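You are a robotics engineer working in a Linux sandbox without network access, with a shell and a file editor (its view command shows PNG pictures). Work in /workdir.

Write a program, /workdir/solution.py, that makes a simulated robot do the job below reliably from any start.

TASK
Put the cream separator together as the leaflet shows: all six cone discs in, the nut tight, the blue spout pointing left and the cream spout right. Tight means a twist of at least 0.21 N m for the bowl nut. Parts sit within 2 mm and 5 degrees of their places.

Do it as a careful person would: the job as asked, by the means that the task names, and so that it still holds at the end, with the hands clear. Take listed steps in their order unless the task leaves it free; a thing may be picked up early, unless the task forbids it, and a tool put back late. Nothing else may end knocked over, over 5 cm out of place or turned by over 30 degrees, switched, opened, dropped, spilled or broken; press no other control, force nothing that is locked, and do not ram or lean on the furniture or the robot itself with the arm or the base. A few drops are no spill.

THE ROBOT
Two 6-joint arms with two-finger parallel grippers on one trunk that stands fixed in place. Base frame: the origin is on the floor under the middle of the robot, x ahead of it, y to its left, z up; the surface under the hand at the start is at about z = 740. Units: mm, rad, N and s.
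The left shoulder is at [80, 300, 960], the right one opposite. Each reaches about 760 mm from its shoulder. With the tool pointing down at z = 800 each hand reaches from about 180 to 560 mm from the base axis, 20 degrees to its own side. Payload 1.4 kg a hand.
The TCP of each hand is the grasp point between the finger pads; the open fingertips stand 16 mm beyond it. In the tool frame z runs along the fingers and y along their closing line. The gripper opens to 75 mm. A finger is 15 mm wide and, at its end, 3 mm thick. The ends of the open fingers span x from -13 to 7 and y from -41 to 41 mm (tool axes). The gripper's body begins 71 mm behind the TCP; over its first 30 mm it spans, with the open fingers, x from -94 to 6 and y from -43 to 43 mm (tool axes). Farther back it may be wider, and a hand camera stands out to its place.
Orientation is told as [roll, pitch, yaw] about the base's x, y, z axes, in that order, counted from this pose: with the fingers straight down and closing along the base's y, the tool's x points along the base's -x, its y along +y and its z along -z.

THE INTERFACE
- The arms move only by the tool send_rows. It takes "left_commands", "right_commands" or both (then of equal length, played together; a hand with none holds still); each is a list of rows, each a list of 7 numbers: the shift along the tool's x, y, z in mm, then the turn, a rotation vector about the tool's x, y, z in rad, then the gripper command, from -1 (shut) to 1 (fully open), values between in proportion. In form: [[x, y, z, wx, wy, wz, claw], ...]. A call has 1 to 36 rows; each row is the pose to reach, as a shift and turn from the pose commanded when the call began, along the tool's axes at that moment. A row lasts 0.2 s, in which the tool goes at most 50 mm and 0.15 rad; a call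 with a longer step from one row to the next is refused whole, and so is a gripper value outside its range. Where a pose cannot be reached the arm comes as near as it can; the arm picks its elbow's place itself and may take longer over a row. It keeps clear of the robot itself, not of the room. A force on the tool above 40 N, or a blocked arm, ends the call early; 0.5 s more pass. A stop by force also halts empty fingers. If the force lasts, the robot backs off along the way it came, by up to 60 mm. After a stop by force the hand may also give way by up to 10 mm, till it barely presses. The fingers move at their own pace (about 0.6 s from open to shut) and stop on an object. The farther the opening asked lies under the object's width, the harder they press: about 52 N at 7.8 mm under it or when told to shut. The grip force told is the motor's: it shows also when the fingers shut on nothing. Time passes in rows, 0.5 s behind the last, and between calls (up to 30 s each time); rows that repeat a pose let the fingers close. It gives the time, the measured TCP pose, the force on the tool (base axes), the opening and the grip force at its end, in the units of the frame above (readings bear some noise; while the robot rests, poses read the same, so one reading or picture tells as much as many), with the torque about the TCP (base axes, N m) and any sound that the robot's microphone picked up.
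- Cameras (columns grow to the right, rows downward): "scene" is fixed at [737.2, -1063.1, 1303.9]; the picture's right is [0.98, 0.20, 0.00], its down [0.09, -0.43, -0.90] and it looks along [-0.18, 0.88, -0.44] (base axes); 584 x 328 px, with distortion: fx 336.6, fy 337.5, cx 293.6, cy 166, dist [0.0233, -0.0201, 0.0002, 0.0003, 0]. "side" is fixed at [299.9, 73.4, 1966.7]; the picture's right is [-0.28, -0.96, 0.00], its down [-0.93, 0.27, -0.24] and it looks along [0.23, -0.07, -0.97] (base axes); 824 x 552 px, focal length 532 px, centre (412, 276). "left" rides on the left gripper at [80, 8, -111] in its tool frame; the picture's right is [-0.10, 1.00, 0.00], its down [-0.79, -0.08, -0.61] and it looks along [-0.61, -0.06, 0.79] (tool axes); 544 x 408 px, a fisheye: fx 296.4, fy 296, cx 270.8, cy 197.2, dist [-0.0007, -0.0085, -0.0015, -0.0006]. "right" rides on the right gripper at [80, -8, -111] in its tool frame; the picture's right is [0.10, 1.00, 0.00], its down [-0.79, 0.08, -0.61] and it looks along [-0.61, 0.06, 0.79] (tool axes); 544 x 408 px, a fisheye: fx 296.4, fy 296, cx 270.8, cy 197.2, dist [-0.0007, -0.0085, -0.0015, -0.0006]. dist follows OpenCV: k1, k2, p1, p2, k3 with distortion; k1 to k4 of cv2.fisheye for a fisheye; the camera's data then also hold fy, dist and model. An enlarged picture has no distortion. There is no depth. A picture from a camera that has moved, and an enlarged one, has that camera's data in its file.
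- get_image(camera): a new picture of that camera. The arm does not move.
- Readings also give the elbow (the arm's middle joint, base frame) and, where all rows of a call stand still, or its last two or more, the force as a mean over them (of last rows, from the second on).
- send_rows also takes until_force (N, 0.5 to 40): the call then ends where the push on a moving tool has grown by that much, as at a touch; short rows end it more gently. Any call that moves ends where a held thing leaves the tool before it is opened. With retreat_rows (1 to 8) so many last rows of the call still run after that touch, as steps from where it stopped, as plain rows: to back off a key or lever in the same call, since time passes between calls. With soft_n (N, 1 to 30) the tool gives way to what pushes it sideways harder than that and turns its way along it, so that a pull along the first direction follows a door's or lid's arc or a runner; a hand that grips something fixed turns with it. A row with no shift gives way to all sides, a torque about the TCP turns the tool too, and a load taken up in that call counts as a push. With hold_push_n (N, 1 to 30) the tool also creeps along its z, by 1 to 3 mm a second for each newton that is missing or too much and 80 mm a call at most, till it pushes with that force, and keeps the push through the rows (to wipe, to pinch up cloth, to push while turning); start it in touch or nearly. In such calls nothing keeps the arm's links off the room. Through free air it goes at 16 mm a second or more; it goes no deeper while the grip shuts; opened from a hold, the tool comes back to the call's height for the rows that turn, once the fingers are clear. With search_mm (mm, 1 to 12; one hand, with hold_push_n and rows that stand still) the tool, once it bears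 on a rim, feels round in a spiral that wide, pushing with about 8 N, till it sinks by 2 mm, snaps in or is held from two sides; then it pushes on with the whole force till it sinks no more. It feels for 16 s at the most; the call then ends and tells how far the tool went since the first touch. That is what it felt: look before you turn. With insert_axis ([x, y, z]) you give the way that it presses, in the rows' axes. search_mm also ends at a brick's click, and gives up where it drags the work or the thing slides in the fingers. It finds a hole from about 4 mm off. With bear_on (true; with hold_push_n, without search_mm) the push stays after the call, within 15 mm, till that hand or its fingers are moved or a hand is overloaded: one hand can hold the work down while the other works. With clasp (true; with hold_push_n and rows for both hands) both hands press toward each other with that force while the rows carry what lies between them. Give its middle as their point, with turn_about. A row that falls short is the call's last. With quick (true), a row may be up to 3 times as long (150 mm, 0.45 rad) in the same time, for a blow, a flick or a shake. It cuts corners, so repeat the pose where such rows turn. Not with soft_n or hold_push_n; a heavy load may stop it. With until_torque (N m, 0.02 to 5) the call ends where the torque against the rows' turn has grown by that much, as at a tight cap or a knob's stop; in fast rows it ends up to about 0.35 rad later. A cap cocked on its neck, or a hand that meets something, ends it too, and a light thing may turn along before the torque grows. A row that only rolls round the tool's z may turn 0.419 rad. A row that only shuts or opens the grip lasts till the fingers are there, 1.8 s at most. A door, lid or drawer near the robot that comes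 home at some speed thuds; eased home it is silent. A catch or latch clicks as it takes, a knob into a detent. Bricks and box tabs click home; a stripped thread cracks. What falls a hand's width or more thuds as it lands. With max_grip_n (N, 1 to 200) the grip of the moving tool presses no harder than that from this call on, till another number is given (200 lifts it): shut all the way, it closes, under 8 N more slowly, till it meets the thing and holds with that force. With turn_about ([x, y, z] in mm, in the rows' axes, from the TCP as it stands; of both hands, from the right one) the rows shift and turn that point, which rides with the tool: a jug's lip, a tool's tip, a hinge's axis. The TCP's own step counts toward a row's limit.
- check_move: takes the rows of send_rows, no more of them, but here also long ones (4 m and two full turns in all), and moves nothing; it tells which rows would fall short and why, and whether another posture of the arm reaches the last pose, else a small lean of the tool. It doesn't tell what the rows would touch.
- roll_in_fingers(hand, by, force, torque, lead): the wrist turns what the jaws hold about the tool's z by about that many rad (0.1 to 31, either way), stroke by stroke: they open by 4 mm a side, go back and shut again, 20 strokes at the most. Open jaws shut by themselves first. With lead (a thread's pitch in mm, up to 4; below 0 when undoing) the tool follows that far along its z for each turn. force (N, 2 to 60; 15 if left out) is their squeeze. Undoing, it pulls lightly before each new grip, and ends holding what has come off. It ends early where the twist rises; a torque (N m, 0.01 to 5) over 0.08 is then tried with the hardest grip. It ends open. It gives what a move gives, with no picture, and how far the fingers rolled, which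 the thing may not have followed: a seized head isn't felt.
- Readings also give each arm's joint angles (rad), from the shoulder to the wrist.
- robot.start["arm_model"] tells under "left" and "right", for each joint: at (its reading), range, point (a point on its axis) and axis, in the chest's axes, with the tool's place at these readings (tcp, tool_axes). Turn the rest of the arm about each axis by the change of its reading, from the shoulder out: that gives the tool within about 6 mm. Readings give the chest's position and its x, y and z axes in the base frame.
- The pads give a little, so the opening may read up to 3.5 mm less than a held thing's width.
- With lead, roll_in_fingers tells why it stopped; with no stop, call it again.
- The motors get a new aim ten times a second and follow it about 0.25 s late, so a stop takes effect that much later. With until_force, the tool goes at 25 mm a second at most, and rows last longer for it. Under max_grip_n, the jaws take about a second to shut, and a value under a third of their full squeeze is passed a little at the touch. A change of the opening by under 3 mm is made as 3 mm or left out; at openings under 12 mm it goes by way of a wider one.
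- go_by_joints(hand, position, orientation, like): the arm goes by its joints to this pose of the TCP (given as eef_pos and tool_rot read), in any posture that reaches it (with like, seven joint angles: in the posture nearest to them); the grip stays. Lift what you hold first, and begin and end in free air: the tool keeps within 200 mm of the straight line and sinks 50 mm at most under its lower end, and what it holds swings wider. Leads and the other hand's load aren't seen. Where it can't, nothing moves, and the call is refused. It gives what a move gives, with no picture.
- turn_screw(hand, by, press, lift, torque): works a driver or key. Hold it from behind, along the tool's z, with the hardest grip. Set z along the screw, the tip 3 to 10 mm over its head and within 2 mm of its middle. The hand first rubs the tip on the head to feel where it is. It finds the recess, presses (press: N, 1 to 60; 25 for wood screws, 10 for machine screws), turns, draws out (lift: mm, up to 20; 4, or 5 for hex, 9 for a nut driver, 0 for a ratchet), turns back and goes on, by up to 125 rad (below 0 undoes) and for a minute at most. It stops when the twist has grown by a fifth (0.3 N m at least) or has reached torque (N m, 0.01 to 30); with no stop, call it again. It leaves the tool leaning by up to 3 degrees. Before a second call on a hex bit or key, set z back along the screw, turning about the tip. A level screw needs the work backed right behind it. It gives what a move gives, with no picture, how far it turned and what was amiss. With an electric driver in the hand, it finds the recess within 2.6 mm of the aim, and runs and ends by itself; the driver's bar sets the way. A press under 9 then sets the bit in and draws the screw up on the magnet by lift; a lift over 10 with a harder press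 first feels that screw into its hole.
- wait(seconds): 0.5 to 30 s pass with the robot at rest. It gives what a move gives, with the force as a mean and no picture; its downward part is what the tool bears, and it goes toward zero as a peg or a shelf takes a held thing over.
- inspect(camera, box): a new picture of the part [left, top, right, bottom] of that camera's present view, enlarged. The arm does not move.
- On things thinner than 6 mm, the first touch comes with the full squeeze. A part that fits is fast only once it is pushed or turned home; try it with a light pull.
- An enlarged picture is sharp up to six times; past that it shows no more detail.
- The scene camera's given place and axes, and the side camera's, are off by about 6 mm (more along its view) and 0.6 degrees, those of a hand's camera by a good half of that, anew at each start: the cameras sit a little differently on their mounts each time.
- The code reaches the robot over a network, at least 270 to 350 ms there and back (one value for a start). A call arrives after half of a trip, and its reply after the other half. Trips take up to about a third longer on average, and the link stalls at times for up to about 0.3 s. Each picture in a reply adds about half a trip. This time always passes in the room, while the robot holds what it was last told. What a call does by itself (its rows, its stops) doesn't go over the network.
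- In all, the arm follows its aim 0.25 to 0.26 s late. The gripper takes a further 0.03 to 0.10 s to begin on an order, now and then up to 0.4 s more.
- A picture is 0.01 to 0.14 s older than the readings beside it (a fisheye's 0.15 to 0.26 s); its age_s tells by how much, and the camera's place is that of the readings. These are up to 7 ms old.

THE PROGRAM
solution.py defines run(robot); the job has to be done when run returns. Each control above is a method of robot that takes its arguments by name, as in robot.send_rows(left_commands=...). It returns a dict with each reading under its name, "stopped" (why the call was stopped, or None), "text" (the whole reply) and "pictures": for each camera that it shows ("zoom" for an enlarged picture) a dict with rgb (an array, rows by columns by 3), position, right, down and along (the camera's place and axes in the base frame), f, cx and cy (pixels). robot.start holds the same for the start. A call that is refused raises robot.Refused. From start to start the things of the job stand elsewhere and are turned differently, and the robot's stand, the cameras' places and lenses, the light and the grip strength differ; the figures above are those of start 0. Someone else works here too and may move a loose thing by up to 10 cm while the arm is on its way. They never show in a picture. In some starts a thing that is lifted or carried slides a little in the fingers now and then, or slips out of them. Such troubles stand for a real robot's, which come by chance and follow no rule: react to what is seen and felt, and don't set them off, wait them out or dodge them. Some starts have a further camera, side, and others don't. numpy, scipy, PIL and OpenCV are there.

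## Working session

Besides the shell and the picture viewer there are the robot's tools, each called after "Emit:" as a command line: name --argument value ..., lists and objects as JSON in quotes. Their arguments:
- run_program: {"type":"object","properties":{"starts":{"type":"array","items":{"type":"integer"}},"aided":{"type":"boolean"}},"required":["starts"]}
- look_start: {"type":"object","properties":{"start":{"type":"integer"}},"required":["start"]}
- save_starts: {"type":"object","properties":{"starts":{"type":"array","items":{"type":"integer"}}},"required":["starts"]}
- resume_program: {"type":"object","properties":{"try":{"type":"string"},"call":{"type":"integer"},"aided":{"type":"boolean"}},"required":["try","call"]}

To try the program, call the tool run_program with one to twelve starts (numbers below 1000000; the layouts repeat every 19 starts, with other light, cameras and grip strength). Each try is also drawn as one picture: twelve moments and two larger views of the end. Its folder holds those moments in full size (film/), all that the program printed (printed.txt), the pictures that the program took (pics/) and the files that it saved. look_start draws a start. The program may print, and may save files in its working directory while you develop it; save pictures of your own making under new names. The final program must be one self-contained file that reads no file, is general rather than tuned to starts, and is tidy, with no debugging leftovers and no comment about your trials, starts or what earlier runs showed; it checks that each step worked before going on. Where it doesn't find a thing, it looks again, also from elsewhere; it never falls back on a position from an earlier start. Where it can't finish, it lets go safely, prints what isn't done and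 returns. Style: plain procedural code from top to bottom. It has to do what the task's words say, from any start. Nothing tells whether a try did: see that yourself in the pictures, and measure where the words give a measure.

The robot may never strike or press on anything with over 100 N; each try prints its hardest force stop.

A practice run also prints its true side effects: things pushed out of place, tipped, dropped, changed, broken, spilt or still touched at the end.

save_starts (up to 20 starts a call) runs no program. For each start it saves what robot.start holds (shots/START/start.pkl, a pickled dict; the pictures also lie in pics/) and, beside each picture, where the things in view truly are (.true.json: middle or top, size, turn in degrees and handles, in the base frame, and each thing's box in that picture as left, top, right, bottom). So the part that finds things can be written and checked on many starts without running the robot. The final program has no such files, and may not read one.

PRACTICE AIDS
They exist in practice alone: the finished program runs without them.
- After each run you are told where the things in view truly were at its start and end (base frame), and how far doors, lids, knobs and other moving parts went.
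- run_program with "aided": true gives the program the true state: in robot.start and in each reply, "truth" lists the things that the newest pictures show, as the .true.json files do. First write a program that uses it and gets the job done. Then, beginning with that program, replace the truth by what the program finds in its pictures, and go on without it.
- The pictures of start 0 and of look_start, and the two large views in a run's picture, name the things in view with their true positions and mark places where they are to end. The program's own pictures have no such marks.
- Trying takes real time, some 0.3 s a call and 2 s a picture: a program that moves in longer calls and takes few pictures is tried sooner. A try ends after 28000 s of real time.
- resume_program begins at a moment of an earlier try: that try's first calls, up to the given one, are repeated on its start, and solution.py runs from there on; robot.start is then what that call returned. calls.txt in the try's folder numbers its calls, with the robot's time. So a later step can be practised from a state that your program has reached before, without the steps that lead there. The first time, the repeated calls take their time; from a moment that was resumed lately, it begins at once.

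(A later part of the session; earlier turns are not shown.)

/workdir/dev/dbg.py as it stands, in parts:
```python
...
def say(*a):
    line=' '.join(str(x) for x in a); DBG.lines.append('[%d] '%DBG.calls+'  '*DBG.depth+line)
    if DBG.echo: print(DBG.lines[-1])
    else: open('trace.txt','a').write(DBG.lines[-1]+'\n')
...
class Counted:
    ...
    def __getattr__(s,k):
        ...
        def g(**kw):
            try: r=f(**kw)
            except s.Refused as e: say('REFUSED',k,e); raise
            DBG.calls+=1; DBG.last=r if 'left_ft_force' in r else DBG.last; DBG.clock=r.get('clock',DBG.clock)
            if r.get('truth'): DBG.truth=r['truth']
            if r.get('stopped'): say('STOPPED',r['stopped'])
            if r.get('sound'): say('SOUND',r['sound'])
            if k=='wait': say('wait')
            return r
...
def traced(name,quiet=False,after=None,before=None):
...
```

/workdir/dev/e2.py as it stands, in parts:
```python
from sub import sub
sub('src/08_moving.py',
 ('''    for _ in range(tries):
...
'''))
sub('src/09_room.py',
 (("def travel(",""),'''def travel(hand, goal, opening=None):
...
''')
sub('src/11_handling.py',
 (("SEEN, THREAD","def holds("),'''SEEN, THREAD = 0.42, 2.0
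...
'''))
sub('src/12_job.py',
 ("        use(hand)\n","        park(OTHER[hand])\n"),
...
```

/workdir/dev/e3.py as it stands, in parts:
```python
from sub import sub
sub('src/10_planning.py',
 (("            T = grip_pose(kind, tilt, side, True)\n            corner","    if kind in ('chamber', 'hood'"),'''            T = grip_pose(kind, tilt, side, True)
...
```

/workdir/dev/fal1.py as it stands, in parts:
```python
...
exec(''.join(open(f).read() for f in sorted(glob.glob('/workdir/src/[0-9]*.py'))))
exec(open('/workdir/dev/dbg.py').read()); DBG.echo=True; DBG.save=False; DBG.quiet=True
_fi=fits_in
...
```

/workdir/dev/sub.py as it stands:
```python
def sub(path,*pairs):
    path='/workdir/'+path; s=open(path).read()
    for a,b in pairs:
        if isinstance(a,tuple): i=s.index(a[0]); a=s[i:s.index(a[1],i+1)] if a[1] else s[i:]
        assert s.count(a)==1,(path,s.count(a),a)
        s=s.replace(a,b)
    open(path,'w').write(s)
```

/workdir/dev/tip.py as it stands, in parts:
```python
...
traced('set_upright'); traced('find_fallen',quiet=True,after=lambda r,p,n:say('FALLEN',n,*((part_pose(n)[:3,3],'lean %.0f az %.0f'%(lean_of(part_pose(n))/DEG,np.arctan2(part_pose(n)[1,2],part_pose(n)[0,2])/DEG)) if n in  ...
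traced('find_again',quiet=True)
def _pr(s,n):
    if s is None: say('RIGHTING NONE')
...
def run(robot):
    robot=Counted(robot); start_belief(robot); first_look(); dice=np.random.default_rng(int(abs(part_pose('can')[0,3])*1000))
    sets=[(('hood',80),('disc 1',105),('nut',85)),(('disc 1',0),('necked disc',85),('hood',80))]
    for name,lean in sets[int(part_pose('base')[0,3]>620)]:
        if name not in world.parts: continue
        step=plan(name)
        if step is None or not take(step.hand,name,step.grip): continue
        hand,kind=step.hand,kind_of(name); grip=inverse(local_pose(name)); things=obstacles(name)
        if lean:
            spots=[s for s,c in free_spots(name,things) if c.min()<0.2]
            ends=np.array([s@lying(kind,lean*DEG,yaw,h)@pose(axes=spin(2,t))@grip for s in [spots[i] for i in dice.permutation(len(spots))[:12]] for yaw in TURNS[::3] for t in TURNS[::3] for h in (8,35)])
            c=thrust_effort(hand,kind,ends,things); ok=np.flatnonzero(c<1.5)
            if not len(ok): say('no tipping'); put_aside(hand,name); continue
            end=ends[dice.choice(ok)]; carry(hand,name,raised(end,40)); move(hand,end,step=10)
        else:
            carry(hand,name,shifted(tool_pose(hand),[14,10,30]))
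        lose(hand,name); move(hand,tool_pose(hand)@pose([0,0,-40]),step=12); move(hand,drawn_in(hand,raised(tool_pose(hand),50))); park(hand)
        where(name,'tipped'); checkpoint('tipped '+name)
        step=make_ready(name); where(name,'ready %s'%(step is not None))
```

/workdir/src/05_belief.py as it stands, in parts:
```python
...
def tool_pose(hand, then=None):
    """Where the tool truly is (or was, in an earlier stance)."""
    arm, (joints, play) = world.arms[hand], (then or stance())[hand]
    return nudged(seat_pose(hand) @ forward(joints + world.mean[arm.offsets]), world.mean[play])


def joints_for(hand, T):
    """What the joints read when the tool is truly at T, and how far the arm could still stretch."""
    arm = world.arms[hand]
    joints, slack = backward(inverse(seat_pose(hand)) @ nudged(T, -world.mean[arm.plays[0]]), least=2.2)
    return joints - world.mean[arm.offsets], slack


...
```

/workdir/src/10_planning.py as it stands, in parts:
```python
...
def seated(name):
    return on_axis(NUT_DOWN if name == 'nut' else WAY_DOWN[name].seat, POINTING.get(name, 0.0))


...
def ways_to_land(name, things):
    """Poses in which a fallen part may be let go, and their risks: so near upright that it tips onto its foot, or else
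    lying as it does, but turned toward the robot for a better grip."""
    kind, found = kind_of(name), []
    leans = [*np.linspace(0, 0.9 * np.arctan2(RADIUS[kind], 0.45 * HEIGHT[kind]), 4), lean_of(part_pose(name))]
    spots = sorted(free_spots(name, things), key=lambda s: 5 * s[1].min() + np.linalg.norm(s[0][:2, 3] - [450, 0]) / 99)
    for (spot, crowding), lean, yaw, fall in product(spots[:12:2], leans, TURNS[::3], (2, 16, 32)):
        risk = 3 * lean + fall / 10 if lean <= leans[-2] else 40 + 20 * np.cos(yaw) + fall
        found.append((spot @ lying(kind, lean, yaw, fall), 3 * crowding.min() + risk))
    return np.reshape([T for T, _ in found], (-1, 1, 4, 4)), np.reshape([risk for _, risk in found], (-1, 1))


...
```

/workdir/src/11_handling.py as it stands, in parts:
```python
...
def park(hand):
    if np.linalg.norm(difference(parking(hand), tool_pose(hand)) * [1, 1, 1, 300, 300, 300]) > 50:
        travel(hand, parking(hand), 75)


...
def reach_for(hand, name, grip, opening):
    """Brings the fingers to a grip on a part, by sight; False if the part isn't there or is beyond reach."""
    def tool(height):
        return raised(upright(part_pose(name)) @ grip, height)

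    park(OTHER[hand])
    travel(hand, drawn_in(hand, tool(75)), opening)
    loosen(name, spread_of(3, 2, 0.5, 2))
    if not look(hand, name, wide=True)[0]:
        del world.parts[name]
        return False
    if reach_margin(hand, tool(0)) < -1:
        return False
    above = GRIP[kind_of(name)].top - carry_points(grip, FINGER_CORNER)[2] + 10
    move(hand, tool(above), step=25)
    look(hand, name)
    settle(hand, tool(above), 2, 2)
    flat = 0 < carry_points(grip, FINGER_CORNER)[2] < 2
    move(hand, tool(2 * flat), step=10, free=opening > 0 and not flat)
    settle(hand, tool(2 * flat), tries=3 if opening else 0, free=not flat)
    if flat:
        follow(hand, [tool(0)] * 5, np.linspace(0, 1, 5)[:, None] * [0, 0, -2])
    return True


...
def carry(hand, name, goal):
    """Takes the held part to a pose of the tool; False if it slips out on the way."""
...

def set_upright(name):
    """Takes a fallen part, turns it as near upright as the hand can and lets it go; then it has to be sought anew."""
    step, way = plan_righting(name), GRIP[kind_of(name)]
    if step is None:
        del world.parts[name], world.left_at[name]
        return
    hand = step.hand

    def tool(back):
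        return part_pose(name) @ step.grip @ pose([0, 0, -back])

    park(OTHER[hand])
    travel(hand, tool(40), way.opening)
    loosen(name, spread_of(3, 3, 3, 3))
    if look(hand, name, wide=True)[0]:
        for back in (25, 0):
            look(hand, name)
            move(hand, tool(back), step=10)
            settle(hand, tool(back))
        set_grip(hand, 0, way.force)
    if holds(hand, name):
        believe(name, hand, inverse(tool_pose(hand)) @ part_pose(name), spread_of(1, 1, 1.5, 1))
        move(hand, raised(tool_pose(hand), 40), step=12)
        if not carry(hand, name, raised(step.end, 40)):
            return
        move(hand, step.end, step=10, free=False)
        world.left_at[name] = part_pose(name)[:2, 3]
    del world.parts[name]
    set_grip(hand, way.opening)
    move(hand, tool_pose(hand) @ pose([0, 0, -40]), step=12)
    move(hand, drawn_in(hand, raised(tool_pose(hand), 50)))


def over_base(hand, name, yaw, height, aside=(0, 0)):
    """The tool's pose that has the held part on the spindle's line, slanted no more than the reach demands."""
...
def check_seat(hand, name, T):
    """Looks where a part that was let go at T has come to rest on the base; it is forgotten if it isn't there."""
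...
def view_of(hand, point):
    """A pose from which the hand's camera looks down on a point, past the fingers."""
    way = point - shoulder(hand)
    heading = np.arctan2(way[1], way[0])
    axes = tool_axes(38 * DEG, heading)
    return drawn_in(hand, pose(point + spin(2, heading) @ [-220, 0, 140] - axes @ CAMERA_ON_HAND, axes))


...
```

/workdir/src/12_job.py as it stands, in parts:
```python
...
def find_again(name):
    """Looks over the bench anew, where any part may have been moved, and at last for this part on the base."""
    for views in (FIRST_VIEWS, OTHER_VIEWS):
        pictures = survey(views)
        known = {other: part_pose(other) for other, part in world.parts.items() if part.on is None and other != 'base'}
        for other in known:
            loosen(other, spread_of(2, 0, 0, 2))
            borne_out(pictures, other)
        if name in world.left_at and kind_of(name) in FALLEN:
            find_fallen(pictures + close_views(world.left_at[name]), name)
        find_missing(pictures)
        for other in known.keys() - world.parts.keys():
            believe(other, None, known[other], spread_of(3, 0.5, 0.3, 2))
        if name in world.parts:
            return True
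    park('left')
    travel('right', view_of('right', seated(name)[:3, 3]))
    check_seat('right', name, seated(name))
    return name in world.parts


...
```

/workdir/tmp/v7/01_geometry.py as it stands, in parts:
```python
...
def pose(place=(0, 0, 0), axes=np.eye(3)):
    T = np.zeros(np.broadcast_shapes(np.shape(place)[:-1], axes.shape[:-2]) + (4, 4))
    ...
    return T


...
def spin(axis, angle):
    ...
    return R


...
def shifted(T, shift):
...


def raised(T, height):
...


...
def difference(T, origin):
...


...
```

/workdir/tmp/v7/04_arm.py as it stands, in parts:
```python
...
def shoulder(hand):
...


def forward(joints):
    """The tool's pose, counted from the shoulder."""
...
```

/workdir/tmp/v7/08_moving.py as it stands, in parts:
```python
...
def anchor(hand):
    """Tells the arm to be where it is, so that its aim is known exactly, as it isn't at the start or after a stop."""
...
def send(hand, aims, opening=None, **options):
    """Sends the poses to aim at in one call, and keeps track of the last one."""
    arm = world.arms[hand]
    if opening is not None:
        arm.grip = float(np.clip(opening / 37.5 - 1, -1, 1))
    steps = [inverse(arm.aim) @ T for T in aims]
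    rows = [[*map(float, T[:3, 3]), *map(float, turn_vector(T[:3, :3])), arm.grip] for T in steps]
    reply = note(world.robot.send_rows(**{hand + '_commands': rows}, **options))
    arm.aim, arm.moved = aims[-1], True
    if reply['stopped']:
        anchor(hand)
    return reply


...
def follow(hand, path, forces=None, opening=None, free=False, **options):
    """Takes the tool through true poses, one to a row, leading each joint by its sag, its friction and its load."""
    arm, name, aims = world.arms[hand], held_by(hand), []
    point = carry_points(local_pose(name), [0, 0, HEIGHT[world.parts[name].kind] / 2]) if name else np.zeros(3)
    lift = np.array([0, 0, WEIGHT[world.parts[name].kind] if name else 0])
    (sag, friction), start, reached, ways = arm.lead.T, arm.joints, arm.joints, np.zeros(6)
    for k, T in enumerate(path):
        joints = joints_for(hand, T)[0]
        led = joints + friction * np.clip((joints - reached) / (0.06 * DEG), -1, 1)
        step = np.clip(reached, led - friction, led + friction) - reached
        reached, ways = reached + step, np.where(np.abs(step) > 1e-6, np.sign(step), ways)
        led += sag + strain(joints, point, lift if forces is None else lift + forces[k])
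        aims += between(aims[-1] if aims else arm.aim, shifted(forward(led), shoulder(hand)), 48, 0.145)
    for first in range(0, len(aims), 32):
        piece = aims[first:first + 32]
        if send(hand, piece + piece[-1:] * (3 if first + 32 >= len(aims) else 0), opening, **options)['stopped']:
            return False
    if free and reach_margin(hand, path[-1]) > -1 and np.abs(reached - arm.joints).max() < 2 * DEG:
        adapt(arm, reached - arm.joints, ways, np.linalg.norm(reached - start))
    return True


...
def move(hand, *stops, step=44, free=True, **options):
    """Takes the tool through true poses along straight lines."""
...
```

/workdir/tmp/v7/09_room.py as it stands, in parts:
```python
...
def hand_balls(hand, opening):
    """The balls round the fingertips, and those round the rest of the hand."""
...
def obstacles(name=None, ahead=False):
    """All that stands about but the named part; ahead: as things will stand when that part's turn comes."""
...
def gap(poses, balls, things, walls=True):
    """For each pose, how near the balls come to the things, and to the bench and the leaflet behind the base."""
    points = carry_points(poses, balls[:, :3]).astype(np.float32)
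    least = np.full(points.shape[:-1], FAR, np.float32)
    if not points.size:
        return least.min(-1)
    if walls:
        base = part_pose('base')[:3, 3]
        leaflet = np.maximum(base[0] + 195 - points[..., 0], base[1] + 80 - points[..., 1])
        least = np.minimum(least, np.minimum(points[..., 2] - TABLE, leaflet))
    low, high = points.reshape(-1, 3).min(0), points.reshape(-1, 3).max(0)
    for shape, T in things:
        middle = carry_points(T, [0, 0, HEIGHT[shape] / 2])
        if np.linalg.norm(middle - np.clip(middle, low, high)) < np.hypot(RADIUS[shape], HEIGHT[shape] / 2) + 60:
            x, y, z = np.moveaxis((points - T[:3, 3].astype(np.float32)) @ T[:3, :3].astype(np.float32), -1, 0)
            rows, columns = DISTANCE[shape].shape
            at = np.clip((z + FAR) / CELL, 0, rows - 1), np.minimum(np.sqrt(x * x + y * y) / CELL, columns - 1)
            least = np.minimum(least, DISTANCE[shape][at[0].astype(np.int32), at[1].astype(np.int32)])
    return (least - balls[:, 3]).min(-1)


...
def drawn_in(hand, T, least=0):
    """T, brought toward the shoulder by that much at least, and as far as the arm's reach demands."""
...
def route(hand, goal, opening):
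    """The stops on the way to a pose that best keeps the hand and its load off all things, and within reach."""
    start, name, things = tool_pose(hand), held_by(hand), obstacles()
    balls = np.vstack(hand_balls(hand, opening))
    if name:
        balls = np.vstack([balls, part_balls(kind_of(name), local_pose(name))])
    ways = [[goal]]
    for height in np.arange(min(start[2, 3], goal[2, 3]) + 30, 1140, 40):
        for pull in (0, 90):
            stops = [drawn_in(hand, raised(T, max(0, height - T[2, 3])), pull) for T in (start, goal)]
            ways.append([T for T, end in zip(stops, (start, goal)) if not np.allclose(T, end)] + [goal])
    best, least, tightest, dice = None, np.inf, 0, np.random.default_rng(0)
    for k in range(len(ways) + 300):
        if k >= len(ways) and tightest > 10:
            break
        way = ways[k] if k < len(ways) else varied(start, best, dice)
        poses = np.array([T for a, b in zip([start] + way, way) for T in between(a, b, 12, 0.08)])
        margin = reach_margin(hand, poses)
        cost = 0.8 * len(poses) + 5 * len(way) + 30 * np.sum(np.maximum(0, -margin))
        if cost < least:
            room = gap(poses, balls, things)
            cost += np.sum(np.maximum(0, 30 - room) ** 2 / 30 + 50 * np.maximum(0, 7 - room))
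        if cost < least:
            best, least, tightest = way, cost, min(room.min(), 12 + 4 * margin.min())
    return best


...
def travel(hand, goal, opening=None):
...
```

```bash
cd /workdir && grep -n "send(" src/*.py && cat > /tmp/e.py <<'EOF'
from sub import sub
sub('src/08_moving.py',
('''    """Sends the poses to aim at in one call, and keeps track of the last one."""''','''    """Sends the poses to aim at in one call, and keeps track of the last one; False if the call ends short of it."""'''),
('''    if reply['stopped']:
        anchor(hand)
    return reply
''','''    astray = np.linalg.norm(difference(arm.read, arm.aim) * [1, 1, 1, 150, 150, 150]) > 8
    if reply['stopped'] or astray and 'out of reach' in reply['text']:
        anchor(hand)
        return False
    return True
'''),
("""        if send(hand, piece + piece[-1:] * (3 if first + 32 >= len(aims) else 0), opening, **options)['stopped']:""",
"""        if not send(hand, piece + piece[-1:] * (3 if first + 32 >= len(aims) else 0), opening, **options):"""))
sub('src/09_room.py',
('''to the things, and to the bench and the leaflet behind the base."""''','''to the things, and to the bench, the leaflet and the robot's body."""'''),
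('''        least = np.minimum(least, np.minimum(points[..., 2] - TABLE, leaflet))
''','''        body = np.maximum(points[..., 0] - 110, points[..., 2] - 1010)
        least = np.min([least, points[..., 2] - TABLE, leaflet, body], 0)
'''),
('''            ways.append([T for T, end in zip(stops, (start, goal)) if not np.allclose(T, end)] + [goal])
''','''            ways.append([T for T, end in zip(stops, (start, goal)) if not np.allclose(T, end)] + [goal])
            joints = joints_for(hand, np.array(stops))[0]
            if np.ptp(joints[:, 5]) > 100 * DEG:
                ways.append([stops[0], shifted(forward(joints.mean(0)), shoulder(hand)), stops[1], goal])
'''))
sub('src/10_planning.py',("0.9 * np.arctan2(RADIUS[kind]","0.8 * np.arctan2(RADIUS[kind]"),("(2, 16, 32)","(2, 16, 32, 50)"))
sub('src/11_handling.py',
('''    """Takes a fallen part, turns it as near upright as the hand can and lets it go; then it has to be sought anew."""''',
'''    """Takes a fallen part, turns it as near upright as the hand can and lets it go, so that it has to be sought anew;
    False if no hand can get at it."""'''),
('''        del world.parts[name], world.left_at[name]
        return
''','''        return False
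'''),
('''        if not carry(hand, name, raised(step.end, 40)):
            return
''','''        if not carry(hand, name, raised(step.end, 40)):
            return True
'''),
('''    move(hand, drawn_in(hand, raised(tool_pose(hand), 50)))

''','''    move(hand, drawn_in(hand, raised(tool_pose(hand), 50)))
    return True

'''))
sub('src/12_job.py',
('''    """Looks over the bench anew, where any part may have been moved, and at last for this part on the base."""''',
'''    """Looks over the bench anew, where any part may have been moved, and at last on the base, if this part left the
    fingers near it."""'''),
('''    park('left')
    travel('right', view_of('right', seated(name)[:3, 3]))
    check_seat('right', name, seated(name))
    return name in world.parts
''','''    if name in world.left_at and np.linalg.norm(world.left_at[name] - seated(name)[:2, 3]) < 120:
        park('left')
        travel('right', view_of('right', seated(name)[:3, 3]))
        check_seat('right', name, seated(name))
    return name in world.parts
'''),
('''            set_upright(name)
            continue
''','''            if not set_upright(name):
                return None
            continue
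'''))
sub('dev/dbg.py',("""            if r.get('sound')""","""            if 'out of reach' in r.get('text',''): say('SHORT',[l for l in r['text'].split('\\n') if 'out of reach' in l][0][:200])
            if r.get('sound')"""))
EOF
cd dev && PYTHONPATH=. python /tmp/e.py; cd .. && (python dev/fal4.py a > /tmp/a.txt & python dev/fal4.py b > /tmp/b.txt; wait; cat /tmp/a.txt /tmp/b.txt | cut -c1-170)
```

```text
src/08_moving.py:25:def send(hand, aims, opening=None, **options):
src/08_moving.py:78:        if send(hand, piece + piece[-1:] * (3 if first + 32 >= len(aims) else 0), opening, **options)['stopped']:
src/08_moving.py:122:    send(hand, aims + aims[-1:] * 3)
src/08_moving.py:132:    send(hand, [arm.aim] * (6 if force < 200 else 3), opening, max_grip_n=force)
hood [450. -60. 785.] lean 117 az 0 NONE 0 s
hood [450. -60. 785.] lean 117 az   45 l cost 18.9 pick [-33.  64.  56.  50.  -1. -81.] end [-56.  45. 118. -64. -25.  -3.] [ 400. -100.  794.] lean 39 1 s
hood [450. -60. 785.] lean 117 az   90 l cost 5.5 pick [-29.  48.  97.   8.  40.  54.] end [-65.  64.  74.  26. -58. 100.] [ 420. -100.  750.] lean 13 2 s
hood [450. -60. 785.] lean 117 az  135 r cost 3.1 pick [50. 57. 75. 54. 47. 97.] end [ 53.  48. 107.  28.  58. -84.] [ 400. -100.  750.] lean 13 4 s
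hood [450. -60. 785.] lean 117 az  180 r cost 3.1 pick [ 45.  34. 128. -16.  32.  35.] end [ 53.  48. 107.  28.  58. -84.] [ 400. -100.  750.] lean 13 2 s
hood [450. -60. 785.] lean 117 az -135 r cost 3.1 pick [ 26.  31. 136. -31. -13. -13.] end [ 53.  48. 107.  28.  58. -84.] [ 400. -100.  750.] lean 13 3 s
hood [450. -60. 785.] lean 117 az  -90 r cost 3.4 pick [ 17.  44.  98.  27. -34. -69.] end [  56.   50.  112.   10.   67. -101.] [400. -80. 750.] lean 13 2 s
hood [450. -60. 785.] lean 117 az -45 NONE 0 s
hood [ 590. -330.  785.] lean 117 az 0 NONE 0 s
hood [ 590. -330.  785.] lean 117 az   90 r cost 6.5 pick [ 10.  68.  52.  54.   9. -85.] end [ 41.  33. 142. -58.  39.  17.] [ 400. -100.  764.] lean 39 1 s
hood [ 590. -330.  785.] lean 117 az  180 r cost 3.1 pick [ -3.  40. 119. -23.  -1.  -2.] end [ 53.  48. 107.  28.  58. -84.] [ 400. -100.  750.] lean 13 1 s
hood [ 590. -330.  785.] lean 117 az  -90 r cost 6.5 pick [-15.  73.  43.  60.  -7.  79.] end [ 41.  33. 142. -58.  39.  17.] [ 400. -100.  764.] lean 39 1 s
nut [450. -60. 755.] lean 90 az    0 l cost 9.0 pick [-44.  65.  54.  45. -13. -40.] end [-58.  52.  89.   2. -42. -42.] [ 420. -100.  769.] lean 56 2 s
nut [450. -60. 755.] lean 90 az   60 l cost 5.0 pick [-32.  73.  46.  61.  20. -89.] end [-58.  52.  88.   6. -41. -43.] [ 420. -100.  761.] lean 19 3 s
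nut [450. -60. 755.] lean 90 az  120 r cost 5.0 pick [ 45.  64.  63.  60.  20. -75.] end [ 38.  32. 133. -27.  30.  27.] [ 420. -100.  761.] lean 19 4 s
disc 1 [421. 154. 764.] lean 32 az    0 l cost 4.4 pick [-20.  48.  86.  47.   1. -18.] end [-42.  68.  49.  62.   3. -99.] [420. -80. 758.] lean 32 9 s
disc 1 [418. 158. 764.] lean 32 az   60 l cost 4.3 pick [-32.  39. 105.  36.  -7.  91.] end [-63.  65.  70.  37. -39. 102.] [420. -80. 756.] lean 0 16 s
disc 1 [414. 158. 764.] lean 32 az  120 l cost 4.3 pick [-28.  50.  84.  52.  -4.  35.] end [-63.  65.  70.  37. -39. 102.] [420. -80. 756.] lean 0 7 s
disc 1 [411. 154. 764.] lean 32 az  180 l cost 4.3 pick [-20.  52.  81.  54.   3. -17.] end [-63.  65.  70.  37. -39. 102.] [420. -80. 756.] lean 0 12 s
disc 1 [414. 150. 764.] lean 32 az -120 l cost 4.3 pick [-14.  42.  99.  40.   8. -71.] end [-63.  65.  70.  37. -39. 102.] [420. -80. 756.] lean 0 17 s
disc 1 [418. 150. 764.] lean 32 az  -60 l cost 4.4 pick [-27.  47.  88.  46.  -1.  35.] end [-42.  68.  49.  62.   3. -99.] [420. -80. 758.] lean 32 9 s
disc 1 [460. 105. 766.] lean 180 az    0 r cost 11.1 pick [ 49.  52.  92. -10.  15.  13.] end [  56.   52.  110.    8.   70. -103.] [420. -80. 816.] lean 60 4 s
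disc 1 [ 460. -105.  758.] lean 180 az    0 r cost 10.9 pick [ 34.  37. 125. -25.  26.  24.] end [  56.   52.  110.    8.   70. -103.] [420. -80. 816.] lean 60 5 s
necked disc [450. -60. 768.] lean 117 az 0 NONE 0 s
necked disc [450. -60. 768.] lean 117 az   90 l cost 9.6 pick [-43.  72.  40.  63.   6.  49.] end [-63.  73.  59.  51. -60.  88.] [420. -60. 779.] lean 49 1 s
necked disc [450. -60. 768.] lean 117 az  180 r cost 7.4 pick [32. 53. 78. 45.  5. 32.] end [  52.   47.  118.    3.   61. -106.] [ 400. -100.  779.] lean 49 1 s
necked disc [450. -60. 768.] lean 117 az  -90 r cost 5.2 pick [ 18.  48.  95.  34. -15. 109.] end [ 39.  32. 126. -19.  30.  27.] [420. -80. 765.] lean 49 1 s
necked disc [494.  56. 764.] lean 32 az    0 l cost 1.4 pick [-31.  60.  57.  51. -15. -35.] end [-56.  49.  94.   3. -39. -42.] [420. -80. 742.] lean 0 12 s
necked disc [494.  56. 764.] lean 32 az  120 l cost 1.4 pick [-35.  56.  65.  51.  -7.  45.] end [-37.  65.  62.  49.  30. -95.] [ 400. -100.  742.] lean 0 28 s
necked disc [494.  56. 764.] lean 32 az -120 r cost 1.4 pick [ 37.  55.  71.  27. -11. -20.] end [29. 55. 72. 56.  1. 29.] [420. -80. 742.] lean 0 38 s
```

```bash
cd /workdir && cat > /tmp/e.py <<'EOF'
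from sub import sub
sub('src/11_handling.py',
('''    """A pose from which the hand's camera looks down on a point, past the fingers."""''','''    """A pose, clear of all things, from which the hand's camera looks down on a point, past the fingers."""'''),
('''    return drawn_in(hand, pose(point + spin(2, heading) @ [-220, 0, 140] - axes @ CAMERA_ON_HAND, axes))
''','''    nearest = pose(point + spin(2, heading) @ [-220, 0, 140] - axes @ CAMERA_ON_HAND, axes)
    tries = np.array([drawn_in(hand, raised(nearest, height)) for height in range(0, 200, 20)])
    return tries[np.argmax(np.minimum(20, gap(tries, np.vstack(hand_balls(hand, 75)), obstacles())))]
'''))
sub('dev/tip.py',("if c.min()<0.2]","if c.min()<0.25 and abs(s[1,3]+50)<260 and s[0,3]<600]"),
("sets=[(('hood',80),('disc 1',105),('nut',85)),(('disc 1',0),('necked disc',85),('hood',80))]","sets=[(('hood',85),('disc 1',105),('disc 2',0)),(('disc 1',0),('hood',85),('disc 2',105))]"),
("traced('find_again',quiet=True)\n",""))
EOF
cd dev && PYTHONPATH=. python /tmp/e.py; cd .. && grep -n "view_of" src/*.py | cut -c1-150; dev/mk.sh dev/full.py dev/tip.py && python -c "import ast;ast.parse(open('/workdir/solution.py').read())"
```

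```text
src/11_handling.py:116:    travel(hand, view_of(hand, T[:3, 3] + [0, 0, 50]), 75)
src/11_handling.py:426:            travel(hand, view_of(hand, place), 75)
src/11_handling.py:457:        travel(hand, view_of(hand, on_axis(seat + 20)[:3, 3]), 75)
src/11_handling.py:484:def view_of(hand, point):
src/12_job.py:29:        travel(hand, view_of(hand, np.r_[place, TABLE + 40]), 75)
src/12_job.py:79:        travel('right', view_of('right', seated(name)[:3, 3]))
```

Emit:
run_program --starts '[0,6,9,20,31,32]' --aided true

```text
start 0: the program crashed; ended at 217 s after 59 calls; force stops 0; side effects: sep disc2 is still touched; picture: runs/061_start0/film.png
truly, at the start (base frame, mm): sealing ring middle [395.0, 323.0, 762.0], turned -91.0 degrees; cone disc middle [394.0, 235.0, 769.0], turned -91.0 degrees; cone disc middle [393.0, 147.0, 769.0], turned -91.0 degrees; cone disc middle [392.0, 59.0, 769.0], turned -91.0 degrees; cone disc middle [485.0, 322.0, 769.0], turned -91.0 degrees; cone disc middle [484.0, 234.0, 769.0], turned -91.0 degrees; cone disc middle [483.0, 146.0, 769.0], turned -91.0 degrees; necked disc middle [482.0, 58.0, 778.0], turned -91.0 degrees; bowl hood middle [479.0, -68.0, 773.0], turned -83.0 degrees; milk spout middle [646.0, 53.0, 770.0], turned 117.0 degrees; cream spout middle [436.0, -312.0, 761.0], turned -96.0 degrees; float chamber middle [648.0, -283.0, 768.0], turned 103.0 degrees; float middle [526.0, -559.0, 752.0], turned -35.0 degrees; milk can middle [707.0, -496.0, 783.0], turned -154.0 degrees; bowl nut middle [395.0, -79.0, 746.0], turned -22.0 degrees; peg board middle [439.0, 191.0, 760.0], turned -91.0 degrees
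truly, at the end (base frame, mm): sealing ring middle [395.0, 323.0, 762.0], turned -91.0 degrees; cone disc middle [394.0, 235.0, 769.0], turned -91.0 degrees; cone disc middle [393.0, 147.0, 769.0], turned -91.0 degrees; cone disc middle [392.0, 62.0, 808.0], turned -90.0 degrees; cone disc middle [485.0, 322.0, 769.0], turned -91.0 degrees; cone disc middle [484.0, 234.0, 769.0], turned -91.0 degrees; cone disc middle [483.0, 146.0, 769.0], turned -91.0 degrees; necked disc middle [482.0, 58.0, 778.0], turned -91.0 degrees; bowl hood middle [489.0, -169.0, 773.0], turned -34.0 degrees; milk spout middle [640.0, 149.0, 770.0], turned 121.0 degrees; cream spout middle [436.0, -312.0, 761.0], turned -96.0 degrees; float chamber middle [648.0, -283.0, 768.0], turned 103.0 degrees; float middle [526.0, -559.0, 752.0], turned -35.0 degrees; milk can middle [707.0, -496.0, 783.0], turned -154.0 degrees; bowl nut middle [395.0, -79.0, 746.0], turned -22.0 degrees; peg board middle [439.0, 191.0, 760.0], turned -91.0 degrees
truly, parts that move: separator crank turns from 0 (shut) to 360 (open) degrees: -0 at the start, -0 to -0 on the way, -0 at the end
The hood has left the fingers.
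tipped hood ['[489.0, -169.0, 773.0] tilt 0'] 15:52
ready True hood ['[489.0, -169.0, 773.0] tilt 0'] 15:54
Traceback (most recent call last):
  File "solution.py", line 2448, in run
    c=thrust_effort(hand,kind,ends,things); ok=np.flatnonzero(c<1.5)
  File "solution.py", line 1515, in thrust_effort
    balls, margin = np.vstack(hand_balls(hand, GRIP[kind].opening)), reach_margin(hand, tools)
                                                                     ~~~~~~~~~~~~^^^^^^^^^^^^^
  File "solution.py", line 1235, in reach_margin
    joints, slack = joints_for(hand, tools)
                    ~~~~~~~~~~^^^^^^^^^^^^^
  File "solution.py", line 496, in joints_for
    joints, slack = backward(inverse(seat_pose(hand)) @ nudged(T, -world.mean[arm.plays[0]]), least=2.2)
                                                        ~~~~~~^^^^^^^^^^^^^^^^^^^^^^^^^^^^^^
  File "solution.py", line 60, in nudged
    return pose(T[..., :3, 3] + change[:3], turn(change[3:]) @ T[..., :3, :3])
                ~^^^^^^^^^^^^
IndexError: too many indices for array: array is 1-dimensional, but 2 were indexed

start 6: the program ran to its end; ended at 1139 s after 294 calls; force stops 0; side effects: none; picture: runs/061_start6/film.png
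truly, at the start (base frame, mm): sealing ring middle [458.0, 345.0, 762.0], turned -97.0 degrees; cone disc middle [447.0, 257.0, 769.0], turned -97.0 degrees; cone disc middle [437.0, 170.0, 769.0], turned -97.0 degrees; cone disc middle [427.0, 83.0, 769.0], turned -97.0 degrees; cone disc middle [547.0, 334.0, 769.0], turned -97.0 degrees; cone disc middle [537.0, 247.0, 769.0], turned -97.0 degrees; cone disc middle [526.0, 159.0, 769.0], turned -97.0 degrees; necked disc middle [516.0, 72.0, 778.0], turned -97.0 degrees; bowl hood middle [477.0, -69.0, 773.0], turned 94.0 degrees; milk spout middle [689.0, 189.0, 770.0], turned 93.0 degrees; cream spout middle [442.0, -340.0, 761.0], turned -99.0 degrees; float chamber middle [695.0, -235.0, 768.0], turned 6.0 degrees; float middle [486.0, -566.0, 752.0], turned 114.0 degrees; milk can middle [656.0, -449.0, 783.0], turned -93.0 degrees; bowl nut middle [365.0, -55.0, 746.0], turned 119.0 degrees; peg board middle [487.0, 208.0, 760.0], turned -97.0 degrees
truly, at the end (base frame, mm): sealing ring middle [459.0, 347.0, 762.0], turned -97.0 degrees; cone disc middle [449.0, 260.0, 769.0], turned -97.0 degrees; cone disc middle [438.0, 173.0, 769.0], turned -102.0 degrees; cone disc middle [430.0, -2.0, 749.0], turned -146.0 degrees; cone disc middle [549.0, 337.0, 769.0], turned -97.0 degrees; cone disc middle [539.0, 250.0, 769.0], turned -97.0 degrees; cone disc middle [528.0, 162.0, 769.0], turned -97.0 degrees; necked disc middle [518.0, 75.0, 778.0], turned -97.0 degrees; bowl hood middle [378.0, -151.0, 773.0], turned 72.0 degrees; milk spout middle [689.0, 189.0, 770.0], turned 93.0 degrees; cream spout middle [442.0, -340.0, 761.0], turned -99.0 degrees; float chamber middle [695.0, -235.0, 768.0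], turned 6.0 degrees; float middle [486.0, -566.0, 752.0], turned 114.0 degrees; milk can middle [656.0, -449.0, 783.0], turned -93.0 degrees; bowl nut middle [359.0, -24.0, 746.0], turned 103.0 degrees; peg board middle [489.0, 212.0, 760.0], turned -97.0 degrees
truly, parts that move: separator crank turns from 0 (shut) to 360 (open) degrees: -0 at the start, -0 to -0 on the way, -0 at the end
The hood has left the fingers.
tipped hood ['[379.0, -91.0, 770.0] tilt 117'] 15:52
ready True hood ['[378.0, -151.0, 773.0] tilt 0'] 15:56
The disc has left the fingers.
tipped disc 1 ['[420.0, -74.0, 749.0] tilt 180'] 15:56
ready True disc 1 ['[430.0, -2.0, 749.0] tilt 0'] 16:04
The disc has left the fingers.
tipped disc 2 ['[430.0, -2.0, 749.0] tilt 0'] 16:04
ready True disc 2 ['[430.0, -2.0, 749.0] tilt 0'] 16:05

start 9: the program crashed; ended at 366 s after 96 calls; force stops 0; side effects: sep disc2 is still touched; picture: runs/061_start9/film.png
truly, at the start (base frame, mm): sealing ring middle [404.0, 325.0, 762.0], turned -92.0 degrees; cone disc middle [402.0, 238.0, 769.0], turned -92.0 degrees; cone disc middle [399.0, 150.0, 769.0], turned -92.0 degrees; cone disc middle [397.0, 62.0, 769.0], turned -92.0 degrees; cone disc middle [494.0, 323.0, 769.0], turned -92.0 degrees; cone disc middle [492.0, 235.0, 769.0], turned -92.0 degrees; cone disc middle [489.0, 147.0, 769.0], turned -92.0 degrees; necked disc middle [487.0, 59.0, 778.0], turned -92.0 degrees; bowl hood middle [598.0, 24.0, 773.0], turned -72.0 degrees; milk spout middle [646.0, 247.0, 770.0], turned 72.0 degrees; cream spout middle [481.0, -276.0, 761.0], turned 14.0 degrees; float chamber middle [772.0, -156.0, 768.0], turned -9.0 degrees; float middle [420.0, -548.0, 752.0],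 turned -175.0 degrees; milk can middle [616.0, -484.0, 783.0], turned -86.0 degrees; bowl nut middle [450.0, -63.0, 746.0], turned -160.0 degrees; peg board middle [445.0, 192.0, 760.0], turned -92.0 degrees
truly, at the end (base frame, mm): sealing ring middle [404.0, 326.0, 762.0], turned -92.0 degrees; cone disc middle [402.0, 238.0, 769.0], turned -92.0 degrees; cone disc middle [399.0, 150.0, 769.0], turned -92.0 degrees; cone disc middle [396.0, 63.0, 808.0], turned -93.0 degrees; cone disc middle [494.0, 323.0, 769.0], turned -92.0 degrees; cone disc middle [492.0, 235.0, 769.0], turned -92.0 degrees; cone disc middle [489.0, 147.0, 769.0], turned -92.0 degrees; necked disc middle [487.0, 59.0, 778.0], turned -92.0 degrees; bowl hood middle [424.0, -163.0, 773.0], turned -113.0 degrees; milk spout middle [646.0, 247.0, 770.0], turned 72.0 degrees; cream spout middle [481.0, -276.0, 761.0], turned 14.0 degrees; float chamber middle [772.0, -156.0, 768.0], turned -9.0 degrees; float middle [420.0, -548.0, 752.0], turned -175.0 degrees; milk can middle [616.0, -484.0, 783.0], turned -86.0 degrees; bowl nut middle [444.0, -66.0, 746.0], turned -164.0 degrees; peg board middle [445.0, 192.0, 760.0], turned -92.0 degrees
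truly, parts that move: separator crank turns from 0 (shut) to 360 (open) degrees: -0 at the start, -0 to -0 on the way, -0 at the end
The hood has left the fingers.
tipped hood ['[421.0, -89.0, 770.0] tilt 117'] 15:52
ready True hood ['[424.0, -163.0, 773.0] tilt 0'] 15:56
Traceback (most recent call last):
  File "solution.py", line 2448, in run
    c=thrust_effort(hand,kind,ends,things); ok=np.flatnonzero(c<1.5)
  File "solution.py", line 1515, in thrust_effort
    balls, margin = np.vstack(hand_balls(hand, GRIP[kind].opening)), reach_margin(hand, tools)
                                                                     ~~~~~~~~~~~~^^^^^^^^^^^^^
  File "solution.py", line 1235, in reach_margin
    joints, slack = joints_for(hand, tools)
                    ~~~~~~~~~~^^^^^^^^^^^^^
  File "solution.py", line 496, in joints_for
    joints, slack = backward(inverse(seat_pose(hand)) @ nudged(T, -world.mean[arm.plays[0]]), least=2.2)
                                                        ~~~~~~^^^^^^^^^^^^^^^^^^^^^^^^^^^^^^
  File "solution.py", line 60, in nudged
    return pose(T[..., :3, 3] + change[:3], turn(change[3:]) @ T[..., :3, :3])
                ~^^^^^^^^^^^^
IndexError: too many indices for array: array is 1-dimensional, but 2 were indexed

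start 20: the program crashed; ended at 625 s after 171 calls; force stops 0; side effects: sep disc1 is still touched; picture: runs/061_start20/film.png
truly, at the start (base frame, mm): sealing ring middle [478.0, 301.0, 762.0], turned -96.0 degrees; cone disc middle [469.0, 213.0, 769.0], turned -96.0 degrees; cone disc middle [461.0, 125.0, 769.0], turned -96.0 degrees; cone disc middle [452.0, 38.0, 769.0], turned -96.0 degrees; cone disc middle [568.0, 292.0, 769.0], turned -96.0 degrees; cone disc middle [559.0, 204.0, 769.0], turned -96.0 degrees; cone disc middle [550.0, 117.0, 769.0], turned -96.0 degrees; necked disc middle [541.0, 29.0, 778.0], turned -96.0 degrees; bowl hood middle [502.0, -100.0, 773.0], turned -138.0 degrees; milk spout middle [705.0, 67.0, 770.0], turned 84.0 degrees; cream spout middle [554.0, -289.0, 761.0], turned -96.0 degrees; float chamber middle [805.0, -247.0, 768.0], turned 73.0 degrees; float middle [515.0, -559.0, 752.0], turned 7.0 degrees; milk can middle [701.0, -527.0, 783.0], turned 81.0 degrees; bowl nut middle [409.0, -176.0, 746.0], turned -9.0 degrees; peg board middle [510.0, 165.0, 760.0], turned -96.0 degrees
truly, at the end (base frame, mm): sealing ring middle [478.0, 301.0, 762.0], turned -96.0 degrees; cone disc middle [469.0, 213.0, 769.0], turned -96.0 degrees; cone disc middle [459.0, 126.0, 804.0], turned -95.0 degrees; cone disc middle [437.0, -257.0, 749.0], turned 167.0 degrees; cone disc middle [568.0, 292.0, 769.0], turned -96.0 degrees; cone disc middle [559.0, 204.0, 769.0], turned -96.0 degrees; cone disc middle [550.0, 117.0, 769.0], turned -96.0 degrees; necked disc middle [541.0, 29.0, 778.0], turned -96.0 degrees; bowl hood middle [474.0, -99.0, 773.0], turned -148.0 degrees; milk spout middle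 [705.0, 67.0, 770.0], turned 84.0 degrees; cream spout middle [554.0, -289.0, 761.0], turned -96.0 degrees; float chamber middle [805.0, -247.0, 768.0], turned 73.0 degrees; float middle [515.0, -559.0, 752.0], turned 7.0 degrees; milk can middle [701.0, -527.0, 783.0], turned 81.0 degrees; bowl nut middle [409.0, -176.0, 746.0], turned -9.0 degrees; peg board middle [510.0, 165.0, 760.0], turned -96.0 degrees
truly, parts that move: separator crank turns from 0 (shut) to 360 (open) degrees: -0 at the start, -0 to -0 on the way, -0 at the end
The disc has left the fingers.
tipped disc 1 ['[462.0, 47.0, 771.0] tilt 31'] 15:52
ready True disc 1 ['[437.0, -257.0, 749.0] tilt 0'] 15:55
The hood has left the fingers.
tipped hood ['[477.0, -142.0, 769.0] tilt 116'] 15:56
ready True hood ['[474.0, -99.0, 773.0] tilt 0'] 15:59
Traceback (most recent call last):
  File "solution.py", line 2448, in run
    c=thrust_effort(hand,kind,ends,things); ok=np.flatnonzero(c<1.5)
  File "solution.py", line 1515, in thrust_effort
    balls, margin = np.vstack(hand_balls(hand, GRIP[kind].opening)), reach_margin(hand, tools)
                                                                     ~~~~~~~~~~~~^^^^^^^^^^^^^
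  File "solution.py", line 1235, in reach_margin
    joints, slack = joints_for(hand, tools)
                    ~~~~~~~~~~^^^^^^^^^^^^^
  File "solution.py", line 496, in joints_for
    joints, slack = backward(inverse(seat_pose(hand)) @ nudged(T, -world.mean[arm.plays[0]]), least=2.2)
                                                        ~~~~~~^^^^^^^^^^^^^^^^^^^^^^^^^^^^^^
  File "solution.py", line 60, in nudged
    return pose(T[..., :3, 3] + change[:3], turn(change[3:]) @ T[..., :3, :3])
                ~^^^^^^^^^^^^
IndexError: too many indices for array: array is 1-dimensional, but 2 were indexed

start 31: the program crashed; ended at 333 s after 94 calls; force stops 0; side effects: sep hood is still touched; picture: runs/061_start31/film.png
truly, at the start (base frame, mm): sealing ring middle [445.0, 375.0, 762.0], turned -89.0 degrees; cone disc middle [448.0, 287.0, 769.0], turned -89.0 degrees; cone disc middle [450.0, 199.0, 769.0], turned -89.0 degrees; cone disc middle [452.0, 111.0, 769.0], turned -89.0 degrees; cone disc middle [535.0, 377.0, 769.0], turned -89.0 degrees; cone disc middle [537.0, 289.0, 769.0], turned -89.0 degrees; cone disc middle [540.0, 201.0, 769.0], turned -89.0 degrees; necked disc middle [542.0, 113.0, 778.0], turned -89.0 degrees; bowl hood middle [534.0, -31.0, 773.0], turned 47.0 degrees; milk spout middle [711.0, 224.0, 770.0], turned -100.0 degrees; cream spout middle [499.0, -287.0, 761.0], turned -92.0 degrees; float chamber middle [787.0, -141.0, 768.0], turned 139.0 degrees; float middle [522.0, -534.0, 752.0], turned 151.0 degrees; milk can middle [745.0, -393.0, 783.0], turned 37.0 degrees; bowl nut middle [448.0, -149.0, 746.0], turned 48.0 degrees; peg board middle [494.0, 244.0, 760.0], turned -89.0 degrees
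truly, at the end (base frame, mm): sealing ring middle [445.0, 375.0, 762.0], turned -89.0 degrees; cone disc middle [463.0, -80.0, 749.0], turned -151.0 degrees; cone disc middle [450.0, 199.0, 769.0], turned -89.0 degrees; cone disc middle [452.0, 111.0, 769.0], turned -89.0 degrees; cone disc middle [535.0, 377.0, 769.0], turned -89.0 degrees; cone disc middle [537.0, 289.0, 769.0], turned -89.0 degrees; cone disc middle [540.0, 201.0, 769.0], turned -89.0 degrees; necked disc middle [542.0, 113.0, 778.0], turned -89.0 degrees; bowl hood middle [533.0, -31.0, 810.0], turned 48.0 degrees; milk spout middle [711.0, 224.0, 770.0], turned -100.0 degrees; cream spout middle [499.0, -287.0, 761.0], turned -92.0 degrees; float chamber middle [787.0, -141.0, 768.0], turned 139.0 degrees; float middle [522.0, -534.0, 752.0], turned 151.0 degrees; milk can middle [745.0, -393.0, 783.0], turned 37.0 degrees; bowl nut middle [448.0, -149.0, 746.0], turned 48.0 degrees; separator crank middle [736.0, -50.0, 769.0], turned to -0.0 degrees (shut 0.0, open 360.0)
truly, parts that move: separator crank turns from 0 (shut) to 360 (open) degrees: -0 at the start, -0 to -0 on the way, -0 at the end
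The disc has left the fingers.
tipped disc 1 ['[451.0, 289.0, 772.0] tilt 34'] 15:52
ready True disc 1 ['[463.0, -80.0, 749.0] tilt 0'] 15:55
Traceback (most recent call last):
  File "solution.py", line 2448, in run
    c=thrust_effort(hand,kind,ends,things); ok=np.flatnonzero(c<1.5)
  File "solution.py", line 1515, in thrust_effort
    balls, margin = np.vstack(hand_balls(hand, GRIP[kind].opening)), reach_margin(hand, tools)
                                                                     ~~~~~~~~~~~~^^^^^^^^^^^^^
  File "solution.py", line 1235, in reach_margin
    joints, slack = joints_for(hand, tools)
                    ~~~~~~~~~~^^^^^^^^^^^^^
  File "solution.py", line 496, in joints_for
    joints, slack = backward(inverse(seat_pose(hand)) @ nudged(T, -world.mean[arm.plays[0]]), least=2.2)
                                                        ~~~~~~^^^^^^^^^^^^^^^^^^^^^^^^^^^^^^
  File "solution.py", line 60, in nudged
    return pose(T[..., :3, 3] + change[:3], turn(change[3:]) @ T[..., :3, :3])
                ~^^^^^^^^^^^^
IndexError: too many indices for array: array is 1-dimensional, but 2 were indexed

start 32: the program crashed; ended at 339 s after 97 calls; force stops 0; side effects: sep hood is still touched; picture: runs/061_start32/film.png
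truly, at the start (base frame, mm): sealing ring middle [448.0, 458.0, 762.0], turned -87.0 degrees; cone disc middle [453.0, 370.0, 769.0], turned -87.0 degrees; cone disc middle [458.0, 282.0, 769.0], turned -87.0 degrees; cone disc middle [463.0, 194.0, 769.0], turned -87.0 degrees; cone disc middle [538.0, 463.0, 769.0], turned -87.0 degrees; cone disc middle [543.0, 375.0, 769.0], turned -87.0 degrees; cone disc middle [548.0, 287.0, 769.0], turned -87.0 degrees; necked disc middle [553.0, 199.0, 778.0], turned -87.0 degrees; bowl hood middle [524.0, 94.0, 773.0], turned 72.0 degrees; milk spout middle [691.0, 263.0, 770.0], turned 89.0 degrees; cream spout middle [485.0, -105.0, 761.0], turned -175.0 degrees; float chamber middle [679.0, -119.0, 768.0], turned -9.0 degrees; float middle [517.0, -268.0, 752.0], turned 162.0 degrees; milk can middle [751.0, -413.0, 783.0], turned 18.0 degrees; bowl nut middle [574.0, -1.0, 746.0], turned -18.0 degrees; peg board middle [500.0, 328.0, 760.0], turned -87.0 degrees
truly, at the end (base frame, mm): sealing ring middle [448.0, 458.0, 762.0], turned -87.0 degrees; cone disc middle [485.0, 11.0, 749.0], turned -42.0 degrees; cone disc middle [458.0, 282.0, 769.0], turned -87.0 degrees; cone disc middle [463.0, 194.0, 769.0], turned -87.0 degrees; cone disc middle [538.0, 463.0, 769.0], turned -87.0 degrees; cone disc middle [543.0, 375.0, 769.0], turned -87.0 degrees; cone disc middle [548.0, 287.0, 769.0], turned -87.0 degrees; necked disc middle [553.0, 199.0, 778.0], turned -87.0 degrees; bowl hood middle [525.0, 93.0, 811.0], turned 72.0 degrees; milk spout middle [691.0, 263.0, 770.0], turned 89.0 degrees; cream spout middle [485.0, -105.0, 761.0], turned -175.0 degrees; float chamber middle [679.0, -119.0, 768.0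], turned -9.0 degrees; float middle [517.0, -268.0, 752.0], turned 162.0 degrees; milk can middle [751.0, -413.0, 783.0], turned 18.0 degrees; bowl nut middle [574.0, -1.0, 746.0], turned -18.0 degrees; separator crank middle [736.0, 50.0, 769.0], turned to -0.0 degrees (shut 0.0, open 360.0)
truly, parts that move: separator crank turns from 0 (shut) to 360 (open) degrees: -0 at the start, -0 to -0 on the way, -0 at the end
The disc has left the fingers.
tipped disc 1 ['[455.0, 370.0, 772.0] tilt 31'] 15:52
ready True disc 1 ['[485.0, 11.0, 749.0] tilt 0'] 15:55
Traceback (most recent call last):
  File "solution.py", line 2448, in run
    c=thrust_effort(hand,kind,ends,things); ok=np.flatnonzero(c<1.5)
  File "solution.py", line 1515, in thrust_effort
    balls, margin = np.vstack(hand_balls(hand, GRIP[kind].opening)), reach_margin(hand, tools)
                                                                     ~~~~~~~~~~~~^^^^^^^^^^^^^
  File "solution.py", line 1235, in reach_margin
    joints, slack = joints_for(hand, tools)
                    ~~~~~~~~~~^^^^^^^^^^^^^
  File "solution.py", line 496, in joints_for
    joints, slack = backward(inverse(seat_pose(hand)) @ nudged(T, -world.mean[arm.plays[0]]), least=2.2)
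                                                        ~~~~~~^^^^^^^^^^^^^^^^^^^^^^^^^^^^^^
  File "solution.py", line 60, in nudged
    return pose(T[..., :3, 3] + change[:3], turn(change[3:]) @ T[..., :3, :3])
                ~^^^^^^^^^^^^
IndexError: too many indices for array: array is 1-dimensional, but 2 were indexed
```

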